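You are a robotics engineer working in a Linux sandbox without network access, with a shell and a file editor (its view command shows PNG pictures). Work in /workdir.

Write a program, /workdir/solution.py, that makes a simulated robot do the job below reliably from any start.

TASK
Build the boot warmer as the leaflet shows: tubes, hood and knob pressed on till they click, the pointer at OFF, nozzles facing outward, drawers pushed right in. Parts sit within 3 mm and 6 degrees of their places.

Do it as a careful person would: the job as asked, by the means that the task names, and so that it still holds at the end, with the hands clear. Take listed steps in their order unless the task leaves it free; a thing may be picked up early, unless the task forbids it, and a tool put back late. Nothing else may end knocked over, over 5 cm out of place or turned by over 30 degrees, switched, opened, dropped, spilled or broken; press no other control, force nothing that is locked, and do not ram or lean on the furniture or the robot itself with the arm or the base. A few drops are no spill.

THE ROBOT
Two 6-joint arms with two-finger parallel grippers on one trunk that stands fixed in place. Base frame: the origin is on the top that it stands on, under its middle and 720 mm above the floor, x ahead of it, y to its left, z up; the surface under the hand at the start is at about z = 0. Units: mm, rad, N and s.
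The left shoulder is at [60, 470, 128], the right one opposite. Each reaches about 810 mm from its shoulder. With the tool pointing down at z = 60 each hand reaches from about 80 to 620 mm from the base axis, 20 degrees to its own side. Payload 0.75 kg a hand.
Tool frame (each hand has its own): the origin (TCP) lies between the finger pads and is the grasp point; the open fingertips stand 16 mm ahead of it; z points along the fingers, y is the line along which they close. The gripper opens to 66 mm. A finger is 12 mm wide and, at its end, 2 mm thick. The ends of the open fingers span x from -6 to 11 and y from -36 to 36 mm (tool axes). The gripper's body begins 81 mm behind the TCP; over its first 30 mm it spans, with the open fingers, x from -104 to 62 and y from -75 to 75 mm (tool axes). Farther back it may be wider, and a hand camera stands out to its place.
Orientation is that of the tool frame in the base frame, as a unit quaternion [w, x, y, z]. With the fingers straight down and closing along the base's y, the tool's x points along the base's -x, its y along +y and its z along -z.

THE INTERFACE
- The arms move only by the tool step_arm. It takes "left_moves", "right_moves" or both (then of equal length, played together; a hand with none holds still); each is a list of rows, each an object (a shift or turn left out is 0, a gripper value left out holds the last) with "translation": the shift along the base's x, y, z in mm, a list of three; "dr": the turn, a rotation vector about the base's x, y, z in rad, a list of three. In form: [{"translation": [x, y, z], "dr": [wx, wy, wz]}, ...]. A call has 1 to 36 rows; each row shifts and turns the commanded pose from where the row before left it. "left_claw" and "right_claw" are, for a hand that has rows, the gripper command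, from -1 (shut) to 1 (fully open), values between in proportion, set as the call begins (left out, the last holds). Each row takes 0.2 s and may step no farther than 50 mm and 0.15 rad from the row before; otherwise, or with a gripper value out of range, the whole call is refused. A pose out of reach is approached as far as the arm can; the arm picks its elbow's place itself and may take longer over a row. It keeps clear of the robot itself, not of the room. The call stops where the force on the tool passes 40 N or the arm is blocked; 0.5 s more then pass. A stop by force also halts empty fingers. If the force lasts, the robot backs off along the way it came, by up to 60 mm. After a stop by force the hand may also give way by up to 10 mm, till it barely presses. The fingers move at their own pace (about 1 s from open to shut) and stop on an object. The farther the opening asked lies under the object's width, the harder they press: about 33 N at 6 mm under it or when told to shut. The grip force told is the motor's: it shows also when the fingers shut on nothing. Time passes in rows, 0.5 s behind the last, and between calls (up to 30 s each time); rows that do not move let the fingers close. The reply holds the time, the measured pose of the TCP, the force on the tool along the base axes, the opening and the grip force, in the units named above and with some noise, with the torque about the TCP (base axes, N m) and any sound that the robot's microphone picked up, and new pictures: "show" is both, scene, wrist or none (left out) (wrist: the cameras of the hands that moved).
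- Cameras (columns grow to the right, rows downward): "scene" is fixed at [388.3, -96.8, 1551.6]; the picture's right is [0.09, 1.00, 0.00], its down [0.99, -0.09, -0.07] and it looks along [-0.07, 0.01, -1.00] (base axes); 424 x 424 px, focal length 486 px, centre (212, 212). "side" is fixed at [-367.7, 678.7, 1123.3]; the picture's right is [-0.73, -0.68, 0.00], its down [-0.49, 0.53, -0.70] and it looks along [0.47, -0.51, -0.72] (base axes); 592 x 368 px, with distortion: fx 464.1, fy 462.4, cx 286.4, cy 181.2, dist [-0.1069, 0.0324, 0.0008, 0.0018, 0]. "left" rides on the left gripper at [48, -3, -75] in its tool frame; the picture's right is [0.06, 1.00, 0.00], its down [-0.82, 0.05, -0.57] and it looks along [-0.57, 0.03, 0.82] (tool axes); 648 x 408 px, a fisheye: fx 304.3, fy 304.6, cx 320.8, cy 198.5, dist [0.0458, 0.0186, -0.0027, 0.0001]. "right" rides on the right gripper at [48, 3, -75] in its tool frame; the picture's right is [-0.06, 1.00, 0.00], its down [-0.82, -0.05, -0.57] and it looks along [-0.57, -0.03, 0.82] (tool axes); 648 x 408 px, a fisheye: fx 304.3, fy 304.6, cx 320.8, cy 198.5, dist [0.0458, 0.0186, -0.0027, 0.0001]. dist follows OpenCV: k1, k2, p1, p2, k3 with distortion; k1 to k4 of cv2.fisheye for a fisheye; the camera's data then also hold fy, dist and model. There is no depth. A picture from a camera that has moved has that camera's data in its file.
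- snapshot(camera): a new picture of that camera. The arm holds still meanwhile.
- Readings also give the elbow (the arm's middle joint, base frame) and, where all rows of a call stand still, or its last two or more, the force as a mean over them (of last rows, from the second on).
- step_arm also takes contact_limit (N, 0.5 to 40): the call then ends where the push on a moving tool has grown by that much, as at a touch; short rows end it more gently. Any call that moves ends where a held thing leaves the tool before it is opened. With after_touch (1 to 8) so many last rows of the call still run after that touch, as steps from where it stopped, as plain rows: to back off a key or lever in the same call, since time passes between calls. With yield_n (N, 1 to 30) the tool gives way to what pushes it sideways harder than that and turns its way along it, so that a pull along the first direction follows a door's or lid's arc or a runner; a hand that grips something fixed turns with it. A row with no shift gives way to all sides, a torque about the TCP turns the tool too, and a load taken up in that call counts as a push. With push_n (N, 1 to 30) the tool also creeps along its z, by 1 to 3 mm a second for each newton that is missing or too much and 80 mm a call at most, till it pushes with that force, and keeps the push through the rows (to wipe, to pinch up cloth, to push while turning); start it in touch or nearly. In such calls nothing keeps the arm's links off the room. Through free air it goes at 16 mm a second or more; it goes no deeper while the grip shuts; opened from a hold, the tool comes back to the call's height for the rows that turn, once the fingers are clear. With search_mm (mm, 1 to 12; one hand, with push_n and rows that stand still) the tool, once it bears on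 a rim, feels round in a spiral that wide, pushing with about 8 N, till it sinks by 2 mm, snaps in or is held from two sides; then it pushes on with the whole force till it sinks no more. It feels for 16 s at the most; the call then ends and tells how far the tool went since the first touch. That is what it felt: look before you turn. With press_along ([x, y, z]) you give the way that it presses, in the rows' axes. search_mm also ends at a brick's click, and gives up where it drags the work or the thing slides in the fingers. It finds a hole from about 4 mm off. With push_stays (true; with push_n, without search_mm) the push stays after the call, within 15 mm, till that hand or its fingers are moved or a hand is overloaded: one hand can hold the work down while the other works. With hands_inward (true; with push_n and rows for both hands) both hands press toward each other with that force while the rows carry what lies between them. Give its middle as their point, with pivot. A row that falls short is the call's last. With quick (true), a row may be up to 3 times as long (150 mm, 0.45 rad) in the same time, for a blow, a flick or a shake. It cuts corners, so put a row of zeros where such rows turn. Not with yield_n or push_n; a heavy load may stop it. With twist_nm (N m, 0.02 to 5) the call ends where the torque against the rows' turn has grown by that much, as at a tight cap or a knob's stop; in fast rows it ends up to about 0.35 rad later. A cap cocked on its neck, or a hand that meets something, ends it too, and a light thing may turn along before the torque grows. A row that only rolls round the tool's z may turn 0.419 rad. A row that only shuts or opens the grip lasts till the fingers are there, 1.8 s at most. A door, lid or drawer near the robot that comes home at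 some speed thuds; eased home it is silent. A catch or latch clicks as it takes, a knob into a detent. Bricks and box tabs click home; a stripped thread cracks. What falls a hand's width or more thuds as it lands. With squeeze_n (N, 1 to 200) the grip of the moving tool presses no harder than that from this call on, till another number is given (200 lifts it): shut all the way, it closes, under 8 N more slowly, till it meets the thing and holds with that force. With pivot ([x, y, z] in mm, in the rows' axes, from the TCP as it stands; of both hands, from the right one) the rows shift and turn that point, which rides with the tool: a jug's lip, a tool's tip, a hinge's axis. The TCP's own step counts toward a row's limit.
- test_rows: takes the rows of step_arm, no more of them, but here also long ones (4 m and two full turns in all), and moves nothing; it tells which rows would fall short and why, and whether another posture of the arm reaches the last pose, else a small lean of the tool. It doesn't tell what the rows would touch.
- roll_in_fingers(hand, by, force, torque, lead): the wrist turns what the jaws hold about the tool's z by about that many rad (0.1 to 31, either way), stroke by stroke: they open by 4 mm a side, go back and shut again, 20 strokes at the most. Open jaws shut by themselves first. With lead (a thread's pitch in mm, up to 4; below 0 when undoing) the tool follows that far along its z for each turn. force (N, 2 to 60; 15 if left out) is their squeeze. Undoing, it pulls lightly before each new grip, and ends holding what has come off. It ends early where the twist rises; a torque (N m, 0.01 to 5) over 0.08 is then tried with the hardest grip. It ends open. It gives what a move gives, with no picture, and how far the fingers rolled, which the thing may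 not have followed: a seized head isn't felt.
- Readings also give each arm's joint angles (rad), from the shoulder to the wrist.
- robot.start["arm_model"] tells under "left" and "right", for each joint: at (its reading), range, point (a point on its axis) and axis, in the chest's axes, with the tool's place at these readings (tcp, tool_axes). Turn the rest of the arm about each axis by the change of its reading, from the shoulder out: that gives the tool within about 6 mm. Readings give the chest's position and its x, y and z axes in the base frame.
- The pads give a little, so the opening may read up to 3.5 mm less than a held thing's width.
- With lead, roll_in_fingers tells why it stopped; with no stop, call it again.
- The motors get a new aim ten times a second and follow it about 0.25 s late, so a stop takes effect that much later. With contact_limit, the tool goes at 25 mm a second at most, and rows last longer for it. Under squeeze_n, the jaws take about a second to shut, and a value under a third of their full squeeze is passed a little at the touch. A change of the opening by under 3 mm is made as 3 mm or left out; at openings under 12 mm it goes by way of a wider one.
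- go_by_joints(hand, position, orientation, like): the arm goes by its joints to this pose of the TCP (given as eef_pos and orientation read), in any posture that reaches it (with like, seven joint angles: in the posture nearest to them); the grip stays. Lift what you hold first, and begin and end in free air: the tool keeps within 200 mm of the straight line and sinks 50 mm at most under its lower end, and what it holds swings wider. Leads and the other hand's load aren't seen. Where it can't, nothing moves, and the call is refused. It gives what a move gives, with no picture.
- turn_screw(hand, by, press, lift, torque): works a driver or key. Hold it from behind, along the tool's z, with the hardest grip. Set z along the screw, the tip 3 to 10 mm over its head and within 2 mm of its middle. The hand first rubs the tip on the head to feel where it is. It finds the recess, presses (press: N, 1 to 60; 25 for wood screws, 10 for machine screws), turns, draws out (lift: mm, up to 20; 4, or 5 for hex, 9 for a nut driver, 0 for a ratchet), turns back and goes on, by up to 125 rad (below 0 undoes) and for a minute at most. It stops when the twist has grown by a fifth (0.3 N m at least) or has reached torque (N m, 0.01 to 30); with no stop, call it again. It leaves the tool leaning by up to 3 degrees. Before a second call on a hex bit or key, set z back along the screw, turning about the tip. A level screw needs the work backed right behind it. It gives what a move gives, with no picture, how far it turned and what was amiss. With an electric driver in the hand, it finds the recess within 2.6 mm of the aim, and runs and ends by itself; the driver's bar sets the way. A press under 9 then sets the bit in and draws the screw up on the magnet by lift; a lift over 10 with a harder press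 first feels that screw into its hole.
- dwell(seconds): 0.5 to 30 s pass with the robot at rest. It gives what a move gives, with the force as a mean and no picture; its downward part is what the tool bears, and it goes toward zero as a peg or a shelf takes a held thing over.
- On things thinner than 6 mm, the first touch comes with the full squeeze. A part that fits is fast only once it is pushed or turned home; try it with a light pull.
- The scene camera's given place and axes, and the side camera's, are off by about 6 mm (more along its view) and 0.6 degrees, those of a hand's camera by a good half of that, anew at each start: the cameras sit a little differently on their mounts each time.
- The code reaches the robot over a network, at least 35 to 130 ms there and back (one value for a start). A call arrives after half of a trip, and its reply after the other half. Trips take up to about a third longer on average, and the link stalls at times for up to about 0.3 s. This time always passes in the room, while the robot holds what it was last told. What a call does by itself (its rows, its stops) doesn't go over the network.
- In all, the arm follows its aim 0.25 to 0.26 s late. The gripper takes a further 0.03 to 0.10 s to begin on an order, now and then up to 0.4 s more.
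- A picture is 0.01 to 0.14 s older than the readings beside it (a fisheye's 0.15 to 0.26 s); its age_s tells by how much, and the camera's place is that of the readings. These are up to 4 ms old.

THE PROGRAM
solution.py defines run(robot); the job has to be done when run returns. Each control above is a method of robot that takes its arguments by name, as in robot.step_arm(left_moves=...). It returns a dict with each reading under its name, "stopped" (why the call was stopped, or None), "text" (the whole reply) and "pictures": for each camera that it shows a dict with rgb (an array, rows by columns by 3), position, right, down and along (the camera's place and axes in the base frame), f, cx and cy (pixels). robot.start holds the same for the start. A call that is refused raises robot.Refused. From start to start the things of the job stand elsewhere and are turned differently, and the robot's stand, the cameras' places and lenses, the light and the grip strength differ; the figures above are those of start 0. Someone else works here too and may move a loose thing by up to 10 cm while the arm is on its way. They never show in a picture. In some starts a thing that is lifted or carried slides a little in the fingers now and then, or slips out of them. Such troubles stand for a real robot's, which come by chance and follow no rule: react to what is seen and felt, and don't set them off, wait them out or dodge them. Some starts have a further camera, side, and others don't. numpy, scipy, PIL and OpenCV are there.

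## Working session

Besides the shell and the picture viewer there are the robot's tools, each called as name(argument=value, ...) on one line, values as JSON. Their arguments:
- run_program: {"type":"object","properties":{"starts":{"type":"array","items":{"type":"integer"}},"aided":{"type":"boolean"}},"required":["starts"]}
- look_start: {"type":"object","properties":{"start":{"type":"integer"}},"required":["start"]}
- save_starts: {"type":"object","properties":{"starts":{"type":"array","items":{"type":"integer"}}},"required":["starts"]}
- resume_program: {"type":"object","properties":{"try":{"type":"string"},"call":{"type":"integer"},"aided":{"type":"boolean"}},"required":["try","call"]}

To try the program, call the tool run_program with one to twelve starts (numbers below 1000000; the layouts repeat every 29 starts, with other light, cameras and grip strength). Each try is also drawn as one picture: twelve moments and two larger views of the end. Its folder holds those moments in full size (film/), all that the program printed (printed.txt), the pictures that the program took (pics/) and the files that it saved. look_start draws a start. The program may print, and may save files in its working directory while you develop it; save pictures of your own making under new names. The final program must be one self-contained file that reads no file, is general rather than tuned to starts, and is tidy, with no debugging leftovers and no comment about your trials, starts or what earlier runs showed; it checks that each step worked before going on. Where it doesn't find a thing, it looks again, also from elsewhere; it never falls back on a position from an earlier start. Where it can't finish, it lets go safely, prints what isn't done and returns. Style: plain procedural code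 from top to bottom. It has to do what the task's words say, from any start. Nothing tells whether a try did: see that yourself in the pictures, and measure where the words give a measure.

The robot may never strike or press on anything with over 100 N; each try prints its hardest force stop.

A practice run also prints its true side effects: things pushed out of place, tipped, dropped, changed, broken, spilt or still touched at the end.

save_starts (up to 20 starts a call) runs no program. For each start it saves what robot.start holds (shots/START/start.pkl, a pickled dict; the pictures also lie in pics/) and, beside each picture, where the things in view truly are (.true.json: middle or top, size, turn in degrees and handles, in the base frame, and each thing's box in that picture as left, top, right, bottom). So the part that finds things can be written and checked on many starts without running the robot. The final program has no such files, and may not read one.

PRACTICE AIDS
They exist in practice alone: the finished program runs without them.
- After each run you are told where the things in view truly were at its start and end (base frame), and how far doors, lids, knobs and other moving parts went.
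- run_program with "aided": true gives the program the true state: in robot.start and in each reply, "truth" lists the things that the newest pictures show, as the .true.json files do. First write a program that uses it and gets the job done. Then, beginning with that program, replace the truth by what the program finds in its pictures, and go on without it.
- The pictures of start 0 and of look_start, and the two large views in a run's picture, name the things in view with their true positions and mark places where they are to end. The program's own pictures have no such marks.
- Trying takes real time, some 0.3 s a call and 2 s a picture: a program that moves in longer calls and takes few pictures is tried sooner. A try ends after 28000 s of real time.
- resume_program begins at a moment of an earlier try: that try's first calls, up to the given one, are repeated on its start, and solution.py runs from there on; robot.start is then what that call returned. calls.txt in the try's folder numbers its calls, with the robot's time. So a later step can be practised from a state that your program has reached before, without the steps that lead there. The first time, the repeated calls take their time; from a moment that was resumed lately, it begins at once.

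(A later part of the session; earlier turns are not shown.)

```bash
cd /workdir && cat src/50_motion.py src/60_calibrate.py
```

```text
# ---------------------------------------------------------------- keeping clear

BENCH_END, BENCH_BACK, LEAFLET_FOOT = 615.0, 370.0, 168.0
HALVES = {"left": np.array([[-340, -50], [230, 630]]), "right": np.array([[-340, -630], [230, 50]])}


def prism_gap(out, above):
    return np.hypot(np.maximum(out, 0), np.maximum(above, 0)) + np.minimum(np.maximum(out, above), 0)


def support_gap(work, points):
    """How far points lie from the table, the board with its holders, and the base."""
    x, y, z = np.moveaxis(apply(invert(work.board).astype(points.dtype), points), -1, 0)
    gaps = [z, prism_gap(np.maximum(np.abs(x) - 145, np.abs(y) - 420), z - BOARD_TOP),
            prism_gap(np.abs(np.hypot(x - 78, np.abs(np.abs(y) - 255) - 40) - 15.6) - 2.5, z - HOLDER_TOP),
            prism_gap(np.abs(np.hypot(np.abs(x - 67.5) - 37.5, np.abs(y) - 385) - 16.3) - 2.5, z - HOLDER_TOP)]
    x, y, z = np.moveaxis(apply(invert(work.base).astype(points.dtype), points), -1, 0)
    gaps += [prism_gap(np.hypot(np.maximum(np.abs(x) - 65, 0), np.maximum(np.abs(y) - 115, 0)) - 15, z - BASE_TOP),
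             prism_gap(np.maximum(np.abs(x - 22) - 36, np.abs(y) - 25.5), z - WELL_TOP),
             prism_gap(np.hypot(x - SPINDLE[0], y) - 3, z - 90)]
    return np.minimum.reduce(gaps)


def backdrop_gap(points):
    """How far points lie from the two leaflets, which lean back behind the board, and from the cloth between them."""
    x, y, z = np.moveaxis(points, -1, 0)
    leaflets = prism_gap(np.minimum(170 - y, y + 105), np.maximum(0.81 * (LEAFLET_FOOT - x) + 0.59 * z, z - 280))
    return np.minimum(leaflets, np.hypot(np.hypot(x - 283, y - 12), z - 15) - 103)


def room_gap(work, points, leeway=0):
    """How far points lie from the leaflets and the cloth (given some leeway), the walls, and the robot's mast and feet."""
    x, y, z = np.moveaxis(points, -1, 0)
    gaps = [backdrop_gap(points) + leeway, y + BENCH_END, BENCH_BACK - x, np.hypot(x - work.mast[0], y - work.mast[1]) - 60]
    for arm in work.arms.values():
        out = np.hypot(x - arm.stand[0, 3], y - arm.stand[1, 3])
        gaps += [prism_gap(out - 104, z - 20), prism_gap(out - 55, z - 170)]
    return np.minimum.reduce(gaps)


def guard_gap(qs, opening):
    """For each posture: how far the hand stays from the zone round the arm's foot that the robot's own guard may keep it out of."""
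    x, y, z = np.moveaxis(apply(links(qs)[2], np.vstack([hand_points(opening), BODY_POINTS])), -1, 0)
    return prism_gap(np.hypot(np.maximum(np.abs(x) - 25, 0), np.maximum(np.abs(y) - 15, 0)) - 90, z + 40).min(1)


def part_cloud(work, but=()):
    """A search tree over the surfaces of the parts that lie or stand somewhere, with each point's normal and part."""
    parts = [part for part in work.parts if part not in but]
    tree = cKDTree(np.vstack([[[0, 0, -1000.0]], *[apply(part.T, part.kind.points) for part in parts]]), balanced_tree=False)
    normals = np.vstack([Z, *[part.kind.normals @ part.T[:3, :3].T for part in parts]])
    owners = np.repeat(np.array([None, *parts], object), [1, *[len(part.kind.points) for part in parts]])
    return Record(tree=tree, normals=normals, owners=owners)


def nearest(cloud, points, reach):
    """For each point, the distance and the number of the cloud's nearest point; 100 and 0 where none is within reach."""
    distances, numbers = np.full(points.shape[:-1], 100.0), np.zeros(points.shape[:-1], int)
    low = points[..., 2] < cloud.tree.maxes[2] + reach
    distances[low], numbers[low] = cloud.tree.query(points[low], distance_upper_bound=reach)
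    return np.minimum(distances, 100), numbers % cloud.tree.n


def gaps(work, arm, qs, opening, cloud, load=np.zeros((0, 3))):
    """For each posture: the least room toward fixed things; and for each point of the arm: its room toward the nearest part, and that part."""
    elbow, wrist, tool = (arm.stand @ T for T in links(qs + arm.offsets))
    groups = [(hand_points(opening), tool, 0), (BODY_POINTS, tool, 7), (load, tool, 0),
              (FOREARM_POINTS, elbow, 42), (WRIST_POINTS, wrist, 45), ([-ELBOW_SET * X], elbow @ about(1, -qs[:, 2]), 48)]
    points = np.concatenate([apply(T, group) for group, T, _ in groups], 1)
    radii = np.concatenate([np.full(len(group), radius) for group, _, radius in groups])
    loose, numbers = np.concatenate([nearest(cloud, points[:, radii < 10], 28), nearest(cloud, points[:, radii > 10], 70)], 2)
    points = points.astype(np.float32)
    fixed = np.minimum.reduce([support_gap(work, points), room_gap(work, points, 16 * (radii == 0)), points[..., 2] - work.unseen_height]) - radii
    return fixed.min(1), loose - radii, cloud.owners[numbers.astype(int)]


# ---------------------------------------------------------------- moving

class Trouble(Exception):
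    """A step did not work."""


class NoWay(Trouble):
    """The arm has no free way to where it should go, and has not moved."""


def tool_pose(arm, q=None):
    return arm.stand @ links((arm.q if q is None else q) + arm.offsets)[2]


def solve(arm, T):
    return joints_for(invert(arm.stand) @ T) - arm.offsets


def strain(qs):
    """The cost of postures: it grows toward the joints' limits, most of all as the arm stretches, and is infinite beyond them."""
    room = np.minimum(qs - JOINT_LOW, JOINT_HIGH - qs)
    cost = (ramp(room, 0.4, 0) ** 2) @ [1, 1, 1.5, 1, 1.5, 1] + 4 * ramp(qs[..., 2] - JOINT_LOW[2], 0.18, 0)
    return np.where(room.min(-1) > 0, cost, np.inf)


def within_limits(qs):
    return (qs > JOINT_LOW - [0.09, 0.09, 0.02, 0.09, 0.09, 0.09]).all() and (qs < JOINT_HIGH + 0.09).all()


def take_readings(work, reply):
    for arm in work.arms.values():
        arm.q, arm.opening = read_joints(reply, arm.hand), reply[arm.hand + "_opening"]
        arm.force, arm.torque = np.array([reply[arm.hand + "_ft_force"], reply[arm.hand + "_torque"]]) @ arm.stand[:3, :3].T


def listen(work, arm, reply):
    """Notes when the part nearest to the hand is heard to snap onto its seat, or to pop off it."""
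    heard = " ".join(line for line in reply["text"].splitlines() if line.startswith("heard"))
    if "snap" in heard or "pop" in heard:
        at = (invert(work.base) @ tool_pose(arm))[:2, 3]
        seat = min((seat for seat in work.seats if seat.clicks), key=lambda seat: norm(seat.T[:2, 3] - at))
        seat.fast = heard.rfind("snap") > heard.rfind("pop")


def step(work, arm, rows, opening=None, **options):
    if opening is not None:
        options[arm.hand + "_claw"] = float(np.clip(opening / 33 - 1, -1, 1))
    try:
        reply = work.robot.step_arm(**{arm.hand + "_moves": rows}, **options)
    except work.robot.Refused as refusal:
        raise Trouble(str(refusal)) from None
    take_readings(work, reply)
    listen(work, arm, reply)
    if reply["stopped"]:
        arm.lead = np.zeros(6)
        raise Trouble(reply["stopped"])
    return reply


def drive(work, arm, commands, picture=False, **options):
    """Moves the command as from the first of these postures through the others; returns the reply."""
    rows, start, tools = [], arm.q, links(np.array(commands))[2]
    for a, b in zip(tools, tools[1:]):
        shift, turn = b[:3, 3] - a[:3, 3], rotvec(b[:3, :3] @ a[:3, :3].T)
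        count = int(max(norm(shift) / 49, norm(turn) / 0.148)) + 1
        rows += [{"translation": (shift / count).tolist(), "dr": (turn / count).tolist()}] * count
    rows += [{}, {}] * picture
    while len(rows) > 36:
        step(work, arm, rows[:34], **options)
        rows = rows[34:]
    reply = step(work, arm, rows, show="wrist" if picture else "none", **options)
    arm.lead = arm.lead + commands[-1] - commands[0] - (arm.q - start)
    return reply


def steer(work, arm, postures, touching=False, **options):
    """Goes through postures on straight lines in joint space, leading each joint by what its friction holds back.

    arm.lead is how far the command lies ahead of the joints. In free air, any more of it than friction explains is sag.
    """
    path = [arm.q]
    for q in postures:
        tools = links(np.linspace(path[-1], q, 21))[2]
        turns = Rotation.from_matrix(tools[1:, :3, :3] @ tools[:-1, :3, :3].swapaxes(1, 2)).magnitude()
        effort = np.maximum(np.maximum(norm(np.diff(tools[:, :3, 3], axis=0)) / 34, turns / 0.115), np.abs(q - path[-1]).max() / 4)
        run = np.r_[0, np.cumsum(effort + 1e-9)]
        shares = np.interp(np.linspace(0, run[-1], int(run[-1]) + 2)[1:], run, np.linspace(0, 1, 21))
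        path += list(path[-1] + shares[:, None] * (q - path[-1]))
    commands, lead = [arm.q], np.clip(arm.lead, -JOINT_SLACK, JOINT_SLACK) * (not touching)
    for before, after in zip(path, path[1:]):
        lead = np.where(np.abs(after - before) > 0.0012, np.sign(after - before) * JOINT_SLACK, lead)
        commands.append(after + lead - arm.lead)
    reply = drive(work, arm, commands, **options)
    if not touching:
        arm.lead = np.clip(arm.lead, -JOINT_SLACK, JOINT_SLACK)
    return reply


def glide(work, arm, T, pace=0.5, **options):
    """Takes the tool to the pose T on a straight line."""
    now = tool_pose(arm)
    shift, turn = T[:3, 3] - now[:3, 3], rotvec(now[:3, :3].T @ T[:3, :3])
    shares = np.linspace(0, 1, int(max(norm(shift) / (33 * pace), norm(turn) / (0.11 * pace))) + 2)[1:]
    postures = solve(arm, np.array([pose(shift * share) @ now @ pose(turn=turn * share) for share in shares]))
    if np.abs(np.diff([arm.q, *postures], axis=0)).max() > 0.6 or (postures[:, 2] < 0.35).any():
        raise NoWay("the arm cannot go straight there")
    return steer(work, arm, postures, **options)


def settle(work, arm, T, point=np.zeros(3), within=(1, 1, 1), tries=6):
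    """Corrects the tool's pose until a point that rides with it is this near its aim, along the board's axes."""
    for _ in range(tries):
        now = tool_pose(arm)
        miss = norm((apply(now, point) - apply(T, point)) / within)
        if miss < 1 and norm(rotvec(now[:3, :3] @ T[:3, :3].T)) < 0.015:
            return True
        if norm(arm.force) > 14:
            raise Trouble("something is in the way")
        glide(work, arm, T)
    return False


def rest_posture(arm, roll):
    """The arm drawn up over its own end of the bench."""
    return np.array([-0.3 * SIDE[arm.hand], -0.15, 1.25, 0, 1.7, roll])


def route(work, arm, goal, opening, load=np.zeros((0, 3)), but=()):
    """Postures on a short, free way to the posture goal, or None."""
    cloud = part_cloud(work, but)

    def room(qs):
        fixed, loose, _ = gaps(work, arm, qs, opening, cloud, load)
        return np.minimum.reduce([fixed, loose.min(1), guard_gap(qs, opening) + 8])

    def length(a, b):
        return np.abs((a - b) * [500, 500, 400, 200, 250, 130]).sum(-1)

    def needed(qs):
        return np.minimum(np.minimum(ends[0] + climb * length(qs, arm.q), ends[1] + climb * length(qs, goal)) - 2, 10 + 100 * climb)

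    def search(vias):
        vias = vias[strain(vias) < np.inf]
        stops = np.vstack([arm.q, goal, vias[room(vias) > needed(vias)]])
        lengths, checked = length(stops[:, None], stops) + 60, np.eye(len(stops), dtype=bool)
        for _ in range(150):
            before = dijkstra(lengths, indices=1, return_predecessors=True)[1]
            if before[0] < 0:
                break
            way = [0]
            while way[-1] != 1:
                way.append(before[way[-1]])
            for i, j in zip(way, way[1:]):
                qs = np.linspace(stops[i], stops[j], int(lengths[i, j] / 28) + 4)[1:-1]
                if not checked[i, j] and any((room(qs[k::4]) < needed(qs[k::4])).any() for k in (2, 0, 1, 3)):
                    lengths[i, j] = lengths[j, i] = 0
                    break
                checked[i, j] = checked[j, i] = True
            else:
                return stops[way[1:]]
        return None

    ends, near, far = room(np.array([arm.q, goal])), [], []
    if ends[1] < -5 or not within_limits(goal):
        return None
    for q in (arm.q, goal):
        tool = tool_pose(arm, q)
        inward = unit(tool[:3, 3] * [-1, -1, 0])
        shifts = [45 * Z, 100 * Z, 170 * Z, -50 * tool[:3, 2], 60 * Z - 70 * tool[:3, 2], 150 * Z - 90 * tool[:3, 2], 90 * (Z + inward)]
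        near += [via for via in solve(arm, np.array([pose(shift) @ tool for shift in shifts])) if np.abs(via - q).max() < 1.5]
        far += [np.r_[q[0], -0.5, 1.5, q[3:]], np.r_[q[0], -0.1, 1.2, q[3:]], np.r_[q[0], -0.1, 1.2, 0, 1.5, q[5]]]
        far += [rest_posture(arm, q[5]), np.r_[-0.7 * SIDE[arm.hand], -0.1, 1.2, q[3:]]]
    vias = np.array(near + far)
    for more, climb in ((0, 0.1), (20, 0.04), (50, 0.01)):
        others = np.vstack([[arm.q, goal] * 4, vias])[work.dice.integers(len(vias) + 8, size=more)]
        way = search(np.vstack([vias, others + work.dice.normal([0, -0.1, 0, 0, 0, 0], 0.2, (more, 6))]))
        if way is not None:
            return way
    return None


def travel(work, arm, goal, opening=None, **options):
    """Takes the arm, with what it holds, through free air to the posture goal."""
    load = apply(arm.held.in_hand, arm.held.kind.few) if arm.held else np.zeros((0, 3))
    way = route(work, arm, goal, max(arm.opening, opening or 0), load, [arm.held])
    if way is None:
        raise NoWay("no free way")
    return steer(work, arm, way, opening=opening, **options)


def give(work, arm, force, torque=np.zeros(3)):
    """Shifts the command by as much as the joints give under this load on the tool."""
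    now = tool_pose(arm)
    slopes = np.array([np.r_[(T - now)[:3, 3], 1000 * rotvec(T[:3, :3] @ now[:3, :3].T)] for T in tool_pose(arm, arm.q + 1e-3 * np.eye(6))])
    drive(work, arm, [arm.q, arm.q + slopes @ np.r_[force, torque] / JOINT_STIFFNESS])


def ease(work, arm):
    """Takes the load off the arm, in steps that do not overshoot."""
    steer(work, arm, [arm.q], touching=True)
    for _ in range(6):
        if norm(arm.force) > 4.5 or norm(arm.torque) > 0.3:
            give(work, arm, 0.7 * arm.force, 0.7 * arm.torque)
    arm.lead = np.zeros(6)


# ---------------------------------------------------------------- looking

def park(work, arm):
    rest = rest_posture(arm, np.clip(arm.q[5], -1.5, 1.5))
    if np.abs(arm.q - rest)[:3].max() > 0.15:
        travel(work, arm, rest)


def pose_view(arm, view):
    """Works out from the joints' readings where the camera and the fingers were when the picture was taken."""
    view.tool = tool_pose(arm, view.q)
    view.camera = view.tool @ arm.mount
    view.covers = finger_covers(view.tool, view.opening)
    return view


def look(arm, reply):
    view = make_view(reply["pictures"][arm.hand], None)
    view.q, view.opening = arm.q, arm.opening
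    return pose_view(arm, view)


def viewpoints(work, arm, spots, count, distances):
    """Postures from which the hand's camera sees the spots from many sides, in the order in which to visit them."""
    dice, n = work.dice, 2500
    tilts = about(2, dice.uniform(-np.pi, np.pi, n)) @ about(1, np.pi - dice.uniform(0, 0.95, n))
    cameras = tilts @ about(2, dice.uniform(-np.pi, np.pi, n)) @ about(0, -0.2)
    cameras[:, :3, 3] = spots[dice.integers(len(spots), size=n)] - tilts[:, :3, 2] * dice.uniform(*distances, (n, 1))
    tools = cameras @ invert(arm.mount)
    qs = solve(arm, tools)
    qs = qs[(strain(qs) < 0.4) & (tools[:, 2, 2] < -0.45) & (tools[:, 2, 3] > max(work.unseen_height, 80) + 30)][:250]
    fixed, loose, _ = gaps(work, arm, qs, arm.opening, part_cloud(work))
    qs = qs[np.minimum(fixed, loose.min(1)) > 25]
    cameras = tool_pose(arm, qs) @ arm.mount
    lines = spots - cameras[:, None, :3, 3]
    column, row = np.moveaxis(project(arm.lens, lines @ cameras[:, :3, :3]) - [arm.lens["cx"], arm.lens["cy"]], -1, 0)
    seen = (np.abs(column) < 270) & (row > -170) & (row < np.where(np.abs(column) < 70, 100, 20))
    worth = seen * ramp(norm(lines), 1.5 * distances[1], 0.8 * distances[1])
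    lines, chosen, fresh = unit(lines), [], np.ones(len(qs))
    for _ in range(min(count, len(qs))):
        best = (worth.sum(1) * (0.4 + fresh) * (fresh > 0)).argmax()
        worth *= 1 - seen[best] * (0.45 + 0.5 * ramp(norm(lines - lines[best]), 0.7, 0.15))
        fresh = np.minimum(fresh, norm(qs - qs[best]) / 2)
        chosen.append(qs[best])
    ordered = [arm.q]
    while chosen:
        ordered.append(chosen.pop(norm(np.array(chosen) - ordered[-1]).argmin()))
    return ordered[1:]


def tour(work, arm, spots, count, distances=(250, 380)):
    """Takes pictures of the spots from up to count places, and yields them one by one."""
    park(work, work.arms[OTHER[arm.hand]])
    for q in viewpoints(work, arm, spots, count, distances):
        try:
            yield look(arm, travel(work, arm, q, picture=True))
        except NoWay:
            continue


# ---------------------------------------------------------------- finding the board and calibrating the arms

def landmarks(with_board):
    """Pairs of points on the base and maybe the board; the first of each pair looks bluer and brighter than the second."""
    def rim(half_x, half_y, z, n):
        corners = rectangle(half_x, half_y, z)
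        return np.concatenate([np.linspace(a, b, n + 2)[1:-1] for a, b in zip(corners, np.roll(corners, 1, 0))])

    pairs = [[circle(radius, BASE_TOP, at, 8) for radius in (16.7, other)] for at in SOCKETS for other in (9, 24)]
    pairs += [[rim(80 + side, 130 + side, BASE_TOP, 6) for side in (width, -width)] for width in (4, 11)]
    pairs += [[rim(145 + side, 420 + side, BOARD_TOP, 8) for side in (width, -width)] for width in (5, 14) if with_board]
    return np.concatenate(pairs, 1)


def match_landmarks(view, pivot, turns, shifts, with_board=True):
    """Tries the board turned about pivot and shifted along its axes; gives the pose that matches best, and how well."""
    image = np.log(cv2.GaussianBlur(view.colour[..., 2], (0, 0), 1.2) + 0.05)
    points, best = apply(invert(pivot), landmarks(with_board).reshape(-1, 3)).astype(np.float32), np.eye(4)
    for scale in (1, 0.35, 0.15):
        axes = [np.arange(-reach, reach + 1e-6, step) * scale for reach, step in (*turns, *shifts)]
        tries = grid(*[axis if scale == 1 else axis[np.sort(np.argsort(np.abs(axis))[:7])] for axis in axes])
        moves = about(0, tries[:, 0]) @ about(1, tries[:, 1]) @ about(2, tries[:, 2])
        moves[:, :3, 3] = tries[:, 3:]
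        moves, scores = best @ moves, []
        for some in np.array_split((invert(view.camera) @ pivot @ moves).astype(np.float32), len(moves) // 500 + 1):
            bright, dim = np.split(sample(image, project(view.lens, apply(some, points))), 2, 1)
            scores.append(np.clip(bright - dim, -0.15, 0.4).mean(1))
        best = moves[np.concatenate(scores).argmax()]
    return pivot @ best @ invert(pivot), np.concatenate(scores).max()


def find_board(robot):
    """The board's pose in the robot's frame, roughly, from the fixed cameras."""
    for camera in ("scene", "side" if "side" in robot.start["pictures"] else "scene", "scene"):
        picture = robot.snapshot(camera=camera)["pictures"][camera]
        view = make_view(picture, invert(pose(350 * X)) @ given_camera(picture))
        T, match = match_landmarks(view, np.eye(4), [(0, 1), (0, 1), (0.45, 0.03)], [(200, 8), (240, 8), (0, 1)])
        if match > 0.14:
            return pose(350 * X) @ T
    raise Trouble("the work board is not to be seen")


def sight_fixture(view, roughly):
    """Measures from the board and the base where the camera was; roughly tells that it is known only to some degrees."""
    T = np.eye(4)
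    if roughly:
        T = match_landmarks(view, view.camera, [(0.21, 0.015), (0.21, 0.015), (0.16, 0.04)], [(0, 1), (0, 1), (30, 15)])[0]
    found = fit(FIXTURE, T, [view], [0.03] * 3 + [20] * 3, (8, 6, 4, 2.5, 1.5), pivot=view.camera, spacing=5)
    doubt = 9 * invert(found.firmness + 1e-6 * np.eye(6)) + np.diag(np.square([0.002] * 3 + [0.5] * 3))
    return Record(q=view.q, camera=invert(found.T) @ view.camera, met=found.met, weight=np.linalg.cholesky(invert(doubt)).T)


def adjust(arm, sightings):
    """Finds the joints' offsets, the camera's seat and the arm's stand that explain the sightings best."""
    spread = np.r_[[0.02] * 3, [0.06] * 3, [0.007] * 3, [3] * 3, 0.01, 0.01, 0.025, 25, 25, 10]
    qs = np.array([sighting.q for sighting in sightings])

    def misses(x):
        x = x * spread
        arm.offsets, arm.mount, arm.stand = x[:6], arm.given_mount @ twist(x[6:12]), arm.given_stand @ twist(x[12:])
        cameras = invert(tool_pose(arm, qs) @ arm.mount)
        return np.array([s.weight @ untwist(camera @ s.camera) for s, camera in zip(sightings, cameras)])

    x, trust = np.zeros(18), np.ones(len(sightings))
    for scale in (100, 30, 10, 5, 4, 3, 3):
        miss = misses(x)
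        slopes = np.array([((misses(x + 0.01 * d) - miss) * trust[:, None]).ravel() for d in np.eye(18)]) * 100
        x -= np.linalg.solve(slopes @ slopes.T + np.eye(18), slopes @ (miss * trust[:, None]).ravel() + x)
        trust = 1 / np.sqrt(1 + (norm(misses(x)) / scale) ** 2)
    return norm(misses(x))


def bench_spots(work, low, high):
    """Points of a grid on the free part of the bench."""
    spots = grid(np.arange(low[0], high[0], 30), np.arange(low[1], high[1], 30), [20.0])
    return spots[(room_gap(work, spots) > 0) & (np.abs(spots[:, 1]) < BENCH_END) & (support_gap(work, spots) > -10)]


def calibrate(work, arm):
    """Looks at the base and then all over the arm's half of the bench; returns the pictures."""
    sightings, views = [], []
    for attempt in range(3):
        for view in tour(work, arm, grid([-60, 0, 60], [-110, 0, 110], [BASE_TOP]), 6, (230, 330)):
            sighting = max(sight_fixture(view, True), sight_fixture(view, False), key=lambda sighting: sighting.met)
            views.append(view)
            if sighting.met > 0.4:
                sightings.append(sighting)
                misses = adjust(arm, sightings)
        if len(sightings) >= 4 and (misses < 6).sum() >= 4:
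            break
    else:
        raise Trouble(f"the {arm.hand} arm could not be calibrated")
    for view in tour(work, arm, bench_spots(work, *HALVES[arm.hand]), 10):
        sighting = sight_fixture(view, False)
        views.append(view)
        if sighting.met > 0.4:
            sightings.append(sighting)
            adjust(arm, sightings)
    return [pose_view(arm, view) for view in views]


def set_up(work):
    """Parks the arms and finds where they stand, seen from the board."""
    robot = work.robot
    for hand in SIDE:
        picture = robot.start["pictures"][hand]
        mount = invert(read_tool(robot.start, hand)) @ given_camera(picture)
        work.arms[hand] = Record(hand=hand, offsets=np.zeros(6), mount=mount, given_mount=mount, stand=shoulder_of(hand),
                                 lead=np.zeros(6), held=None, lens=make_view(picture, None).lens)
    take_readings(work, robot.start)
    for arm in work.arms.values():
        rest = rest_posture(arm, 0)
        steer(work, arm, [np.r_[arm.q[0], rest[1:]], rest], opening=66)
    to_board = invert(find_board(robot))
    work.mast = to_board[:3, 3]
    for arm in work.arms.values():
        arm.stand = arm.given_stand = to_board @ shoulder_of(arm.hand)
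```

```bash
cd /workdir && cat src/65_find.py
```

```text
# ---------------------------------------------------------------- finding the parts

CELL, CLEAR_FIT, PALE = 4.0, 0.53, ("white", "grey")


def uncovered(view, covers):
    """A mask of the pixels that neither the fingers nor these shapes cover."""
    mask = cv2.circle(np.zeros(view.colour.shape[:2], np.uint8), (int(view.lens["cx"]), int(view.lens["cy"])), 350, 1, -1)
    for model, T in [*view.covers, *covers]:
        quads = apply(invert(view.camera) @ T, model.quads)
        quads = quads[quads[..., 2].min(1) > 0]
        rims = np.linspace(quads, np.roll(quads, -1, 1), 4, endpoint=False, axis=2).reshape(-1, 16, 3)
        for rim in np.round(project(view.lens, rims)).astype(np.int32):
            cv2.fillConvexPoly(mask, rim, 0)
    return cv2.erode(mask, np.ones((7, 7)), borderValue=0)


def cue(paint, view):
    """Where a picture speaks for a part of this paint.

    Pale parts stand out from the table only by their edges; for them, the phase holds twice the heading of a level edge.
    """
    soft = cv2.GaussianBlur(view.colour, (0, 0), 0.8)
    match = paint_match(paint, soft)
    if paint not in PALE:
        return np.dstack([match, 0 * match])
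    light = np.log(soft[..., 2] + 0.15)
    tangents = np.dstack([cv2.Sobel(light, -1, 0, 1), -cv2.Sobel(light, -1, 1, 0)])
    strength = ramp(norm(tangents), 0.08, 0.45) * cv2.dilate(match, np.ones((5, 5)))
    at, field = strength > 0, np.zeros(strength.shape, np.complex64)
    pixels = np.argwhere(at)[:, ::-1]
    planes = np.cross(rays(view.lens, pixels), rays(view.lens, pixels + unit(tangents[at]))) @ view.camera[:3, :3].T
    field[at] = -strength[at] * np.exp(2j * np.arctan2(planes[:, 1], planes[:, 0]))
    return cv2.GaussianBlur(np.dstack([field.real, field.imag]), (0, 0), 1.5)


def gather_votes(paint, views, covers, low, high):
    """For each cell of a box, the mean cue of the views that see it."""
    axes = [np.arange(a, b, CELL, dtype=np.float32) for a, b in zip(low, high)]
    cells, total = grid(*axes), 0
    for view in views:
        lines = apply(invert(view.camera).astype(np.float32), cells)
        layers = (np.dstack([cue(paint, view), np.ones(view.colour.shape[:2])]) * uncovered(view, covers)[..., None]).astype(np.float32)
        total = total + sample(layers, project(view.lens, lines)) * ramp(norm(lines), 650, 300)[:, None]
    return ((total[:, 0] + 1j * total[:, 1]) / (total[:, 2] + 0.5)).astype(np.complex64).reshape([len(axis) for axis in axes])


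def turn_between(kind, a, b):
    """The least angle between two poses of a part, given the turns that leave it the same."""
    traces = np.einsum("ij,kij->k", a[:3, :3], (b @ kind.alike)[:, :3, :3])
    return np.arccos(np.clip((traces.max() - 1) / 2, -1, 1))


def resting(kind, up):
    """The pose of a part that rests on the plane z = 0 with this direction up, and its middle over the origin."""
    T = invert(frame(np.zeros(3), up, Y if abs(up[1]) < 0.9 else X))
    T[:3, 3] = -np.r_[apply(T, kind.middle)[:2], apply(T, kind.hull)[:, 2].min()]
    return T


def stencil(kind, T):
    """Points and weights that sum up the votes for a part at T: its top's edges, or its inside against its surroundings."""
    def some(values):
        return values[np.random.default_rng(0).permutation(len(values))[:60]]

    if kind.paint in PALE:
        ends = apply(T, kind.model.ends[kind.model.sharp | kind.model.printed])
        ends = ends[(ends[..., 2].min(1) > ends[..., 2].max() - 3) & (norm(ends[:, 1] - ends[:, 0]) > 10)]
        marks = some(np.array([[*point, np.arctan2(*(b - a)[1::-1])] for a, b in ends for point in np.linspace(a, b, int(norm(b - a) / 2))]))
        return marks[:, :3], np.exp(-2j * marks[:, 3]) / len(marks)
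    points, normals = apply(T, kind.points), kind.normals @ T[:3, :3].T
    within, around = some((points - 3 * normals)[normals[:, 2] > -0.3]), (points + 7 * normals)[np.abs(normals[:, 2]) < 0.8]
    around = some(around[(cKDTree(points).query(around)[0] > 6) & (around[:, 2] > 0.4 * points[:, 2].max())])
    return np.vstack([within, around]), np.r_[np.full(len(within), 1 / len(within)), np.full(len(around), -0.8 / len(around))]


def could_lie(work, kind, T, slack):
    """Whether a part at T rests on something and stays out of all else, if T may be off by slack."""
    points = apply(T, kind.points)
    support, others = support_gap(work, points), nearest(part_cloud(work), points, 15)[0]
    fixed = np.minimum(support, np.minimum(room_gap(work, points) + 8, BENCH_END - points[:, 1]))
    return (fixed < -slack).mean() < 0.06 and (others < 2.5).mean() < 0.15 and min(support.min(), others.min()) < slack


def guesses(work, kind, votes, low, count):
    """Resting poses of a part that match the votes, in up to count groups of one place each, the best first."""
    places = grid(*[low[k] + CELL * np.arange(votes.shape[k]) for k in (0, 1)], [low[2] + 20.0])
    free = (room_gap(work, places) > -8) & (support_gap(work, places + 15 * Z) > 0)
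    most = np.abs(votes[..., 3:]).max(2)
    promise = (cv2.GaussianBlur(most, (0, 0), 3) - 0.7 * cv2.GaussianBlur(most, (0, 0), 10)).ravel() * free
    likely = np.argsort(-promise)[:3500 if kind.paint in (*PALE, "dark") else 1000]
    places = (places[likely, None] + np.outer([-20, -16, -12, -8, 0, 8], Z)).reshape(-1, 3)
    padded, found = np.pad(votes, 30), []
    strides = np.array(padded.strides) // padded.itemsize
    cells = (np.round((places - low) / CELL).astype(int) + 30) @ strides
    for up in kind.rests:
        rest = resting(kind, up)
        points, weights = stencil(kind, rest)
        for yaw in np.arange(0, 360, 10) * DEG:
            turned = about(2, yaw) @ rest
            if (yaw and turn_between(kind, rest, turned) < 0.15) or (yaw > 3.1 and len(kind.alike) == 2 and abs(up[2]) == 1):
                continue
            offsets = np.round(apply(about(2, yaw), points) / CELL).astype(int) @ strides
            phase = np.exp(-2j * yaw) if kind.paint in PALE else 1
            scores = ((weights * phase).astype(np.complex64) @ padded.take(cells + offsets[:, None])).real
            scores *= 1 - 0.008 * np.maximum(places[:, 2] - low[2] - 12, 0)
            for _ in range(6):
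                best = scores.argmax()
                found.append(Record(score=scores[best], at=places[best], T=pose(places[best]) @ turned))
                scores[norm(places[:, :2] - places[best, :2]) < 25] = 0
    groups = []
    for guess in sorted(found, key=lambda guess: -guess.score):
        near = next((group for group in groups if norm(group[0].at[:2] - guess.at[:2]) < 35), None)
        if not near:
            if len(groups) < count and guess.score > (0.1 if kind.paint in PALE else 0.25) and could_lie(work, kind, guess.T, 9):
                groups.append([guess])
        elif len(near) < (2 if kind in TUBES else 5) and guess.score > 0.7 * near[0].score:
            if all(turn_between(kind, guess.T, other.T) > 0.7 for other in near):
                if kind not in TUBES or abs(guess.T[:3, 2] @ near[0].T[:3, 2]) < 0.8:
                    near.append(guess)
    return groups


def covers_near(work, place, but=None):
    """The base and the parts that may hide something at this place."""
    return [(BASE, work.base)] + [(part.kind.model, part.T) for part in work.parts
                                  if part is not but and norm(part.T[:2, 3] - place[:2]) < 200]


def aim_pointer(T, views):
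    """Turns a knob's pose so that its pointer lies on the white mark, or faces down if there is none to be seen."""
    T = T if T[2, 2] > 0 else T @ pose(17.9 * Z, np.pi * X)
    turns = T @ about(2, np.arange(120) * 3 * DEG)
    points, whiteness = apply(turns, grid(np.arange(3, 13), [-0.7, 0.7], [17.9])), 0
    for view in views:
        colours = sample(view.colour, project(view.lens, apply(invert(view.camera), points)))
        whiteness = whiteness + (colours[..., 1] / (colours[..., 0] + 0.1)).mean(1) * paint_match("red", colours).mean()
    return turns[whiteness.argmax()] if whiteness.max() > 1.15 * np.median(whiteness) else T @ pose(17.9 * Z, np.pi * X)


def slide_tube(kind, T, views, covers, reach, flips=(0,)):
    """Slides a tube along its axis, maybe also end for end, to where its flange and its ends meet edges."""
    shifts, tries = np.outer(np.arange(-reach, reach + 1, 1.5), Z), []
    masks = [uncovered(view, covers) for view in views]
    for flip in flips:
        start, scores = T @ pose(kind.middle, flip * X) @ pose(-kind.middle), np.zeros(len(shifts))
        for view, mask in zip(views, masks):
            line = outline(kind.model, start, Record(**{**vars(view), "covers": []}), 4)
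            if len(line.points):
                pixels = project(view.lens, apply(invert(view.camera) @ start, line.points + shifts[:, None]))
                line = Record(**{key: np.concatenate([value] * len(shifts)) for key, value in vars(line).items()})
                line.pixels = pixels.reshape(-1, 2)
                offset, clear = find_edges(view, line, 1.5)
                scores += ((clear * np.exp(-0.4 * offset ** 2) - 0.3).reshape(len(shifts), -1) * sample(mask, pixels)).sum(1)
        tries.append((scores.max(), start @ pose(shifts[scores.argmax()])))
    return max(tries, key=lambda tried: tried[0])[1]


def likeliest(fits, margin):
    """The first of the fits, unless another gains more by this share of its edges' length."""
    return max(fits, key=lambda found: found.gain + margin * (fits[0].length + 200) * (found is fits[0]))


def fit_part(kind, T, views, covers, spread, reaches):
    """Fits a part to the views, also from the poses that are easily mistaken for the one found; upside down is the least likely."""
    def from_pose(start):
        found = fit(kind.model, start, views, spread, reaches, pose(apply(start, kind.middle)), covers)
        found.gain -= 0.15 * (found.length + 200) * (found.T[2, 2] < -0.7)
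        return found

    found = from_pose(T)
    found = likeliest([found, *[from_pose(found.T @ slip) for slip in kind.slips]], 0.03)
    found.kind, found.views = kind, len(views)
    return found


def measure(work, kind, T, views, but=None, rough=True, most=6):
    """Fits a part that lies about at T to the views that show it best."""
    middle = apply(T, kind.middle)
    covers = covers_near(work, middle, but)
    shown = [len(outline(kind.model, T, view, 12, covers[:1]).points) for view in views]
    views = [views[k] for k in np.argsort(shown)[::-1][:most] if shown[k] > 0.2 * max(shown)]
    if rough:
        T = fit(kind.model, T, views, [0.15] * 3 + [6] * 3, (10, 7, 5, 3), pose(middle), covers, 6).T
    if kind in TUBES:
        T = slide_tube(kind, T, views, covers, *((36, (0, np.pi)) if rough else (9,)))
    if kind is KNOB and views:
        T = aim_pointer(T, views)
    if most < 6:
        return fit(kind.model, T, views, [0.05] * 3 + [2.5] * 3, (2.5, 1.5), pose(apply(T, kind.middle)), covers, 5)
    return fit_part(kind, T, views, covers, [0.05] * 3 + [2.5] * 3, (4, 2.5, 1.5))


def measure_again(work, part, views):
    """Fits a known part to new views, searching more widely if it fits poorly where it was."""
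    found = measure(work, part.kind, part.T, views, part, rough=False)
    return found if found.met > 0.6 else likeliest([found, measure(work, part.kind, part.T, views, part)], 0.06)


def level(T):
    return pose([*T[:2, 3], 0], rotvec(T[:3, :3]) * Z)


def fit_support(model, T, views, near, covers):
    """The pose of the base or the board as the views see it around a place; None if it is not there."""
    fits = [fit(model, T, views, [0.006] * 3 + [3] * 3, (*wide, 5, 3, 2, 1.5), pose(near), covers) for wide in ((), (12, 8))]
    lying = [found for found in fits if norm(found.moved[:2]) < 1.2 * DEG and abs(found.moved[5]) < 3.5]
    found = likeliest(lying or fits, 0.03)
    note("   support %.2f" % found.met, found.length, found.moved * [57, 57, 57, 1, 1, 1], len(lying))  #D
    keep(views[-1], model, found.T)  #D
    if found.length > 300 and found.met < 0.3:
        return None
    return found.T if lying and found.length > 300 else T


def follow(known, seen):
    """The new record of a support's pose; a change within the doubt of one sighting is taken up only in part."""
    change = untwist(invert(known) @ level(seen))
    return known @ twist(change * (1 if norm(change * [0, 0, 140, 1, 1, 0]) > 3.5 else 0.3))


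def sight_board(work, views, near):
    seen = fit_support(BOARD, work.board, views, near, covers_near(work, near))
    if seen is not None:
        work.board = follow(work.board, seen)
    return seen


def sight_base(work, views, near, start=None):
    """Measures the base with the tubes that stand on it, and moves the built parts along in the record."""
    tubes = [part for part in work.parts if part.seat and part.kind in TUBES]
    model = shape(*BASE.skins, *[(apply(part.seat.T, rings), paints) for part in tubes for rings, paints in part.kind.model.skins])
    covers = [(part.kind.model, part.T) for part in work.parts if part not in tubes and norm(part.T[:2, 3] - near[:2]) < 260]
    seen = fit_support(model, work.base if start is None else start, views, near, covers)
    if seen is not None:
        before, work.base = work.base, follow(work.base, seen)
        for part in [part for part in work.parts if part.seat]:
            part.T = work.base @ invert(before) @ part.T
    return seen


def sight_fixtures(work, views):
    """Follows the base and the board if they have been moved."""
    before = work.base
    if sight_base(work, views, work.base[:3, 3] + BASE_TOP * Z) is None:
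        starts = [match_landmarks(view, np.eye(4), [(0, 1), (0, 1), (0.6, 0.04)], [(130, 6.5), (130, 6.5), (0, 1)], False) for view in views]
        sight_base(work, views, work.base[:3, 3] + BASE_TOP * Z, max(starts, key=lambda start: start[1])[0])
    if sight_board(work, views, work.board[:3, 3]) is None:
        work.board = work.base @ invert(before) @ work.board
        sight_board(work, views, work.board[:3, 3])


def add_part(work, found):
    """Takes a fitted part into the record, if it is clear enough and has room there."""
    if found.met > 0.36 and found.views > 1 and could_lie(work, found.kind, found.T, 4):
        work.parts.append(Record(kind=found.kind, T=found.T, met=found.met, seat=None, holds=found.kind.holds))


def spot_parts(work, kinds, views, corners, floor=0):
    """Adds the parts of these kinds that the views show between two corners of the bench, and are not known yet."""
    low, high = np.column_stack([corners, [floor, floor + 30]])
    for paint in dict.fromkeys(kind.paint for kind in kinds):
        alike = [kind for kind in kinds if kind.paint == paint]
        covers = [(part.kind.model, part.T) for part in work.parts] + [(BASE, work.base)] * (paint == "dark")
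        votes, fits = gather_votes(paint, views, covers, low, high + np.ptp(alike[0].hull, axis=0).max() * Z), []
        for kind in alike:
            for group in guesses(work, kind, votes, low, 4):
                best = max((measure(work, kind, guess.T, views, most=4) for guess in group), key=lambda found: found.met)
                if best.met > 0.28:
                    fits.append(measure(work, kind, best.T, views, rough=best.met < 0.55))
        for found in sorted(fits, key=lambda found: (0.3 - found.met) * len(found.kind.points)):
            note("   spot", found.kind.name, "%.2f" % found.met, apply(found.T, found.kind.middle))  #D
            add_part(work, found)


def lacking(work):
    """Forgets the least clear parts of kinds of which too many were found; returns the kinds of which too few were."""
    for kind, count in KINDS:
        for part in sorted((part for part in work.parts if part.kind is kind), key=lambda part: (not part.seat, -part.met))[count:]:
            work.parts.remove(part)
    return [kind for kind, count in KINDS if sum(part.kind is kind for part in work.parts) < count]


def review(work, corners, count):
    """Looks anew between two corners of the bench: measures the parts there, forgets those that are gone and seeks the lacking."""
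    arm = work.arms["left" if corners[:, 1].sum() > 0 else "right"]
    views, doubtful = list(tour(work, arm, bench_spots(work, *corners), count, (210, 320))), []
    if not views:
        return lacking(work)
    sight_fixtures(work, views)
    for part in [part for part in work.parts if not part.seat]:
        middle = apply(part.T, part.kind.middle)[:2]
        if (middle > corners[0]).all() and (middle < corners[1]).all():
            found = measure(work, part.kind, part.T, views, part)
            note("   again", part.kind.name, "%.2f" % found.met, found.length, apply(found.T, found.kind.middle) - apply(part.T, part.kind.middle))  #D
            part.T, part.met = found.T, found.met
            if found.met < CLEAR_FIT:
                work.parts.remove(part)
                doubtful.append(found)
    spot_parts(work, lacking(work), views, corners + [[-40], [40]])
    if (corners[0] < [80, 130]).all() and (corners[1] > [-80, -130]).all():
        spot_parts(work, [kind for kind in lacking(work) if kind not in TUBES], views, [[-100, -150], [100, 150]], BASE_TOP - BOARD_TOP)
    for found in doubtful:
        add_part(work, found)
    return lacking(work)


def around(place, reach):
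    return np.clip(place[:2] + [[-reach], [reach]], HALVES["right"][0], HALVES["left"][1])


def search_bench(work, kinds):
    """Reviews the halves of the bench in turn while parts of these kinds are lacking."""
    for corners in HALVES.values():
        if set(kinds) & set(lacking(work)):
            review(work, corners, 12)


def take_stock(work):
    """Calibrates the arms and finds the parts."""
    for arm in work.arms.values():
        spot_parts(work, [kind for kind, _ in KINDS], calibrate(work, arm), HALVES[arm.hand])
    work.unseen_height = -100
    lacking(work)
    for part in [part for part in work.parts if part.met < CLEAR_FIT]:
        review(work, around(apply(part.T, part.kind.middle), 90), 5)
    search_bench(work, lacking(work))
```

```bash
cd /workdir && cat src/70_plan.py
```

```text
# ---------------------------------------------------------------- planning

LIFT, HOVER, CLEARING = 45 * Z, 22, 3.5


def berth(T, out, leaving=False, seat=None, holder=False):
    """A pose that a part leaves or reaches by the shift out: where it lies, a seat on the base, a holder or a flat place."""
    return Record(T=T, out=out, way=out + HOVER * unit(out) * (not leaving), leaving=leaving, seat=seat, holder=holder)


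def in_the_way(part, place, cloud):
    """The loose parts that lie on a part as it leaves a berth, or too near its way as it arrives."""
    points = apply(place.T, part.kind.few) + np.multiply.outer([0, 0.15, 0.3, 0.5, 0.75, 1], place.way)[:, None]
    distances, numbers = nearest(cloud, points, 7)
    if place.leaving:
        numbers *= ((points - cloud.tree.data[numbers]) * cloud.normals[numbers]).sum(-1) < -0.8 * np.maximum(distances, 3.5)
    owners = cloud.owners[numbers[numbers > 0]]
    return {other for other in set(owners) if not other.seat and (owners == other).sum() > 3 * place.leaving}


def stance(work, arm, part, place, cloud, pinned, wanted):
    """The ways of an arm to hold a part at a berth; their costs are too low until check_stance has seen them."""
    tools, blockers = place.T @ part.kind.alike[:, None] @ part.holds.grips, in_the_way(part, place, cloud)
    able = (tools[..., 2, 2] < 0.2) & wanted & (part.holds.firm if place.seat else True)
    corners = apply(tools[able], BODY_CORNERS).astype(np.float32)
    clear = np.minimum(support_gap(work, corners), room_gap(work, corners)).min(1, initial=99) > 8
    able[able] = clear
    some, qs, plain = tools[able], np.zeros((5, *able.shape, 6)), np.full(able.shape, np.inf)
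    reached = solve(arm, np.array([some, some @ pose(-30 * Z), some @ pose(-60 * Z), pose(place.way / 2) @ some, pose(place.way) @ some]))
    cost = strain(reached).max(0) + 0.3 * (1 + some[:, 2, 2]) + CLEARING * len(blockers)
    cost[np.abs(reached - reached[0]).max((0, 2)) > 0.8] = np.inf
    if not blockers.isdisjoint(pinned):
        cost += 3 * CLEARING if place.leaving else np.inf
    for hand, middle, tool in work.failures:
        if hand == arm.hand and norm(middle - apply(place.T, part.kind.middle)) < 25:
            cost += 2.5 * ramp(norm((some - tool)[:, :3, :3].reshape(-1, 9)), 1.0, 0.3)
    qs[:, able], plain[able] = reached, cost
    cost = plain.copy()
    cost[able] += CLEARING * nearest(cloud, corners[clear], 5)[1].any(1) * (not blockers)
    return Record(arm=arm, place=place, tools=tools, qs=qs, plain=plain, cost=cost, blockers=blockers - set(pinned), checked={})


def check_stance(work, spot, turn, grip, width, cloud, pinned):
    """Finds how tight one way of holding is, which parts stand in its way, and the fingers' best opening for it."""
    def tightness(qs, opening):
        fixed, loose, owners = gaps(work, spot.arm, qs, opening, cloud)
        guard, blockers = guard_gap(qs, opening).min(), set(spot.blockers)
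        cost = 1.8 * ramp(fixed.min(), 7, -1) ** 3 + 8 * ramp(guard, 6, -14) if fixed.min() > 0 and guard > -14 else np.inf
        cost += 2 * ramp(backdrop_gap(apply(spot.tools[turn, grip], hand_points(opening))).min(), 3, -14)
        for other in set(owners[loose < 9]) - blockers:
            room = np.where(owners == other, loose, 100)
            price = 1.5 * ramp(room.min(), 9, 1) ** 3 + 0.2 * (room < 2).sum(1).max()
            if room[:, len(FINGER_POINTS):].min() < 0 or (other.seat and room.min() < 1.3) or price > 8:
                price = np.inf
            if price > CLEARING and not other.seat and other not in pinned:
                price = CLEARING
                blockers.add(other)
            cost += price
        return Record(cost=cost, blockers=blockers, opening=opening)

    qs = spot.qs[:, turn, grip]
    found = carrying = tightness(qs[[0, 3, 4]], width)
    if carrying.cost < np.inf:
        found = tightness(qs[:3], min(width + 22, 66))
        for more, price in ((14, 0.3), (9, 0.9)):
            if found.cost > price and width + more < 65:
                narrow = tightness(qs[:3], width + more)
                narrow.cost += price
                found = min(found, narrow, key=lambda found: found.cost)
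        found.blockers |= carrying.blockers
    spot.cost[turn, grip] = spot.plain[turn, grip] + max(carrying.cost, found.cost)
    spot.checked[turn, grip] = found


def cheapest(work, options, clouds, pinned, limit):
    """The first leg of the cheapest option under the limit; an option is a price, a part and a pair of stances for each leg."""
    def best_grip(part, leg):
        total = part.holds.costs + leg[0].cost.min(0) + leg[1].cost.min(0)
        return total.argmin(), total.min()

    bounds = np.zeros(len(options))
    while options and bounds.min() < limit:
        chosen = bounds.argmin()
        price, part, legs = options[chosen]
        picks = [best_grip(part, leg) for leg in legs]
        total = price + sum(cost for _, cost in picks)
        if total > bounds[chosen]:
            bounds[chosen] = total
            continue
        ways = [(spot, spot.cost[:, grip].argmin(), grip) for leg, (grip, _) in zip(legs, picks) for spot in leg]
        unchecked = [way for way in ways if way[1:] not in way[0].checked]
        if not unchecked:
            start, end = (Record(place=spot.place, turn=part.kind.alike[turn], tool=spot.tools[turn, grip], **vars(spot.checked[turn, grip]))
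                          for spot, turn, grip in ways[:2])
            return Record(cost=total, part=part, arm=ways[0][0].arm, grip=ways[0][2], start=start, end=end)
        spot, turn, grip = unchecked[0]
        check_stance(work, spot, turn, grip, part.holds.widths[grip], clouds[part], pinned)
    return None


def holder_berths(work, kind):
    """Poses in which a part can stand in a free holder; a nozzle can also stand in a built tube."""
    places = np.vstack([TUBE_HOLDERS, NOZZLE_HOLDERS]) if kind is NOZZLE else TUBE_HOLDERS if kind in TUBES else []
    mouths = [work.board @ pose([*at, HOLDER_TOP]) for at in places]
    if kind is NOZZLE and all(seat.part for seat in work.seats if seat.kind in TUBES):
        mouths += [work.base @ seat.T for seat in work.seats if seat.kind is NOZZLE]
    return [berth(mouth @ turn, SPIGOT * Z, holder=True) for mouth in mouths for turn in (SPINS[::2] if kind is NOZZLE else SPINS[:1])
            if all(norm(part.T[:3, 3] - mouth[:3, 3]) > 8 for part in work.parts)]


def flat_berths(work, part, cloud, keep_free):
    """Poses in which a part can rest, turned any way, at a few roomy places on the board or the table."""
    reach = np.ptp(part.kind.hull, axis=0).max() / 2 + 3
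    spots = grid(np.arange(-260, 101, 12), np.arange(-520, 521, 12), [25.0])
    fixture = apply(work.board, FIXTURE_POINTS[FIXTURE_POINTS[:, 2] > 15])
    room = cKDTree(np.vstack([fixture, cloud.tree.data[::5], keep_free])[:, :2]).query(spots[:, :2])[0]
    room = np.minimum(room, room_gap(work, spots) - 20) - reach
    over_edge = (np.abs(apply(invert(work.board), spots)[:, :2]) - [145, 420]).max(1)
    found, ups = [], part.kind.stands if part.T[2, 2] > -0.7 else part.kind.rests
    for arm in work.arms.values():
        score = np.minimum(room, 45) - 0.15 * np.abs(norm(spots[:, :2] - arm.stand[:2, 3]) - 350) - 0.03 * norm(spots - part.T[:3, 3])
        score[(room < 6) | (np.abs(over_edge) < reach)] = -np.inf
        for _ in range(2):
            best = score.argmax()
            if score[best] > -np.inf:
                at = pose([*spots[best, :2], BOARD_TOP * (over_edge[best] < 0)])
                found += [berth(at @ turn @ resting(part.kind, up), 0.1 * Z) for up in ups for turn in SPINS[::2]]
            score[norm(spots - spots[best]) < 120] = -np.inf
    return found


def vary_holds(work, part):
    """Adds holds to the usual ones that lie a little askew, and so may get a part out of a tight place."""
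    usual = part.kind.holds
    tools = part.T @ part.kind.alike[:, None] @ usual.grips
    corners = apply(tools, BODY_CORNERS)
    room = np.minimum.reduce([support_gap(work, corners), room_gap(work, corners), nearest(part_cloud(work, [part]), corners, 20)[0]]).min(-1)
    reached = np.any([strain(solve(arm, tools)) < np.inf for arm in work.arms.values()], 0)
    promise = (ramp(room, -25, 8) ** 2 * (0.1 + reached) * (tools[..., 2, 2] < 0.2)).max(0) + 1e-6
    askew = [Record(T=hold.T @ pose(PINCH) @ twist(work.dice.uniform(-1, 1, 6) * [0.09, 0.14, 0.12, 2, 0, 2]) @ pose(-PINCH),
                    width=hold.width, firm=False, cost=hold.cost + 1)
             for hold in work.dice.choice(usual.rows, 1000 // len(part.kind.alike), p=promise / promise.sum())]
    part.holds = hold_table(usual.rows + [hold for hold in askew if is_clear(part.kind.skin, hold.T, hold.width)])


def seat_berth(work, seat):
    return berth(work.base @ seat.T, work.base[:3, :3] @ seat.out, seat=seat)


def regrip(work, seat):
    """The leg that grips a part where it sits on its seat, to set it right."""
    part, goal, cloud = seat.part, seat_berth(work, seat), part_cloud(work, [seat.part])
    places = [berth(T, 0.1 * Z, leaving=True) for T in (part.T, goal.T)]
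    options = [(0, part, [[stance(work, arm, part, place, cloud, work.parts, part.holds.firm) for place in places]]) for arm in work.arms.values()]
    leg = cheapest(work, options, {part: cloud}, work.parts, 30)
    if not leg:
        raise NoWay("there is no way to grip it on its seat")
    leg.end.place, leg.end.turn = goal, max(part.kind.alike, key=lambda turn: np.trace(invert(goal.T @ turn)[:3, :3] @ (part.T @ leg.start.turn)[:3, :3]))
    return leg


def way_out(work, arm):
    """The end of a leg that takes the held part, as it lies in the fingers, to a holder or a flat place; or None."""
    part, cloud = arm.held, part_cloud(work, [arm.held])
    held = Record(kind=part.kind, holds=hold_table([Record(T=invert(part.in_hand), width=part.width, firm=False, cost=0)]))
    places = holder_berths(work, part.kind) + flat_berths(work, part, cloud, np.zeros((1, 3)))
    spots = [stance(work, arm, held, place, cloud, work.parts, True) for place in places if norm(place.T[:2, 3] - arm.stand[:2, 3]) < 720]
    leg = cheapest(work, [(1 - spot.place.T[2, 2], held, [(spot, spot)]) for spot in spots], {held: cloud}, work.parts, 30)
    return leg and leg.end


def choose(work, parts, seats, pinned=(), needed=()):
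    """The next leg on the cheapest way of one of the parts to one of the seats.

    If other parts stand in that way, it is the leg that clears one of them away; pinned parts have to stay.
    A part that is being cleared away goes to a holder or a flat place, away from the needed points.
    """
    def stances(part, places, partners=None):
        made = []
        for arm in work.arms.values():
            wanted = np.any([spot.cost.min(0) < np.inf for spot in partners if spot.arm is arm], 0) if partners else True
            made += [stance(work, arm, part, place, clouds[part], pinned, wanted) for place in places
                     if np.any(wanted) and norm(place.T[:2, 3] - arm.stand[:2, 3]) < 720]
        return [spot for spot in made if spot.cost.min() < np.inf]

    def legs(starts, ends):
        return [(a, b) for a in starts for b in ends if a.arm is b.arm]

    lanes = [apply(work.base @ pose(share * seat.out) @ seat.T, DRAWER.few) for seat in work.seats for share in (0.5, 1.3, 2)
             if seat.kind is DRAWER and not seat.part and parts[0].kind is not DRAWER]
    keep_free = cKDTree(np.vstack([np.zeros(3), *needed, *lanes]))
    clouds = {part: part_cloud(work, [part]) for part in parts}
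    starts = {part: stances(part, [berth(part.T, LIFT, leaving=True)]) for part in parts}
    goals = [seat_berth(work, seat) for seat in seats]
    ends = {part: stances(part, [goal for goal in goals if goal.seat.kind is part.kind]) for part in parts}
    options = [(leg[1].place.seat.price, part, [leg]) for part in parts for leg in legs(starts[part], ends[part]) if not needed]
    best = cheapest(work, options, clouds, pinned, 30)
    for price, flat in ((2.0, False), (4.0 if parts[0].kind in (NOZZLE, *TUBES) else 2.0, True)):
        if best and best.cost < price + 1.2:
            break
        options = []
        for part in [part for part in parts if starts[part]]:
            for place in flat_berths(work, part, clouds[part], keep_free.data) if flat else holder_berths(work, part.kind):
                if keep_free.query(apply(place.T, part.kind.few))[0].min() > 12:
                    stops = stances(part, [place], starts[part] + ends[part])
                    for first in legs(starts[part], stops):
                        options.append((price + 9 + work.dice.random() - place.T[2, 2], part, [first]))
                        options += [(price + last[1].place.seat.price, part, [first, last]) for last in legs(stops, ends[part])]
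        best = cheapest(work, options, clouds, pinned, best.cost if best else 30) or best
    if not best:
        raise NoWay(f"there is no way to move the {parts[0].kind.name}")
    blockers = best.start.blockers | best.end.blockers
    if not blockers:
        return best
    hand = np.vstack([hand_points(60)[::8], BODY_POINTS[::3], apply(invert(best.part.holds.grips[best.grip]), best.part.kind.few)])
    swept = [apply(pose(share * end.place.way) @ end.tool, hand) for end in (best.start, best.end) for share in (0, 1)]
    highest = max(blockers, key=lambda other: apply(other.T, other.kind.middle)[2])
    try:
        return choose(work, [highest], [seat for seat in work.seats if not seat.part], [*pinned, best.part], [*needed, *swept])
    except NoWay:
        return choose(work, parts, seats, [*pinned, highest], needed)
```

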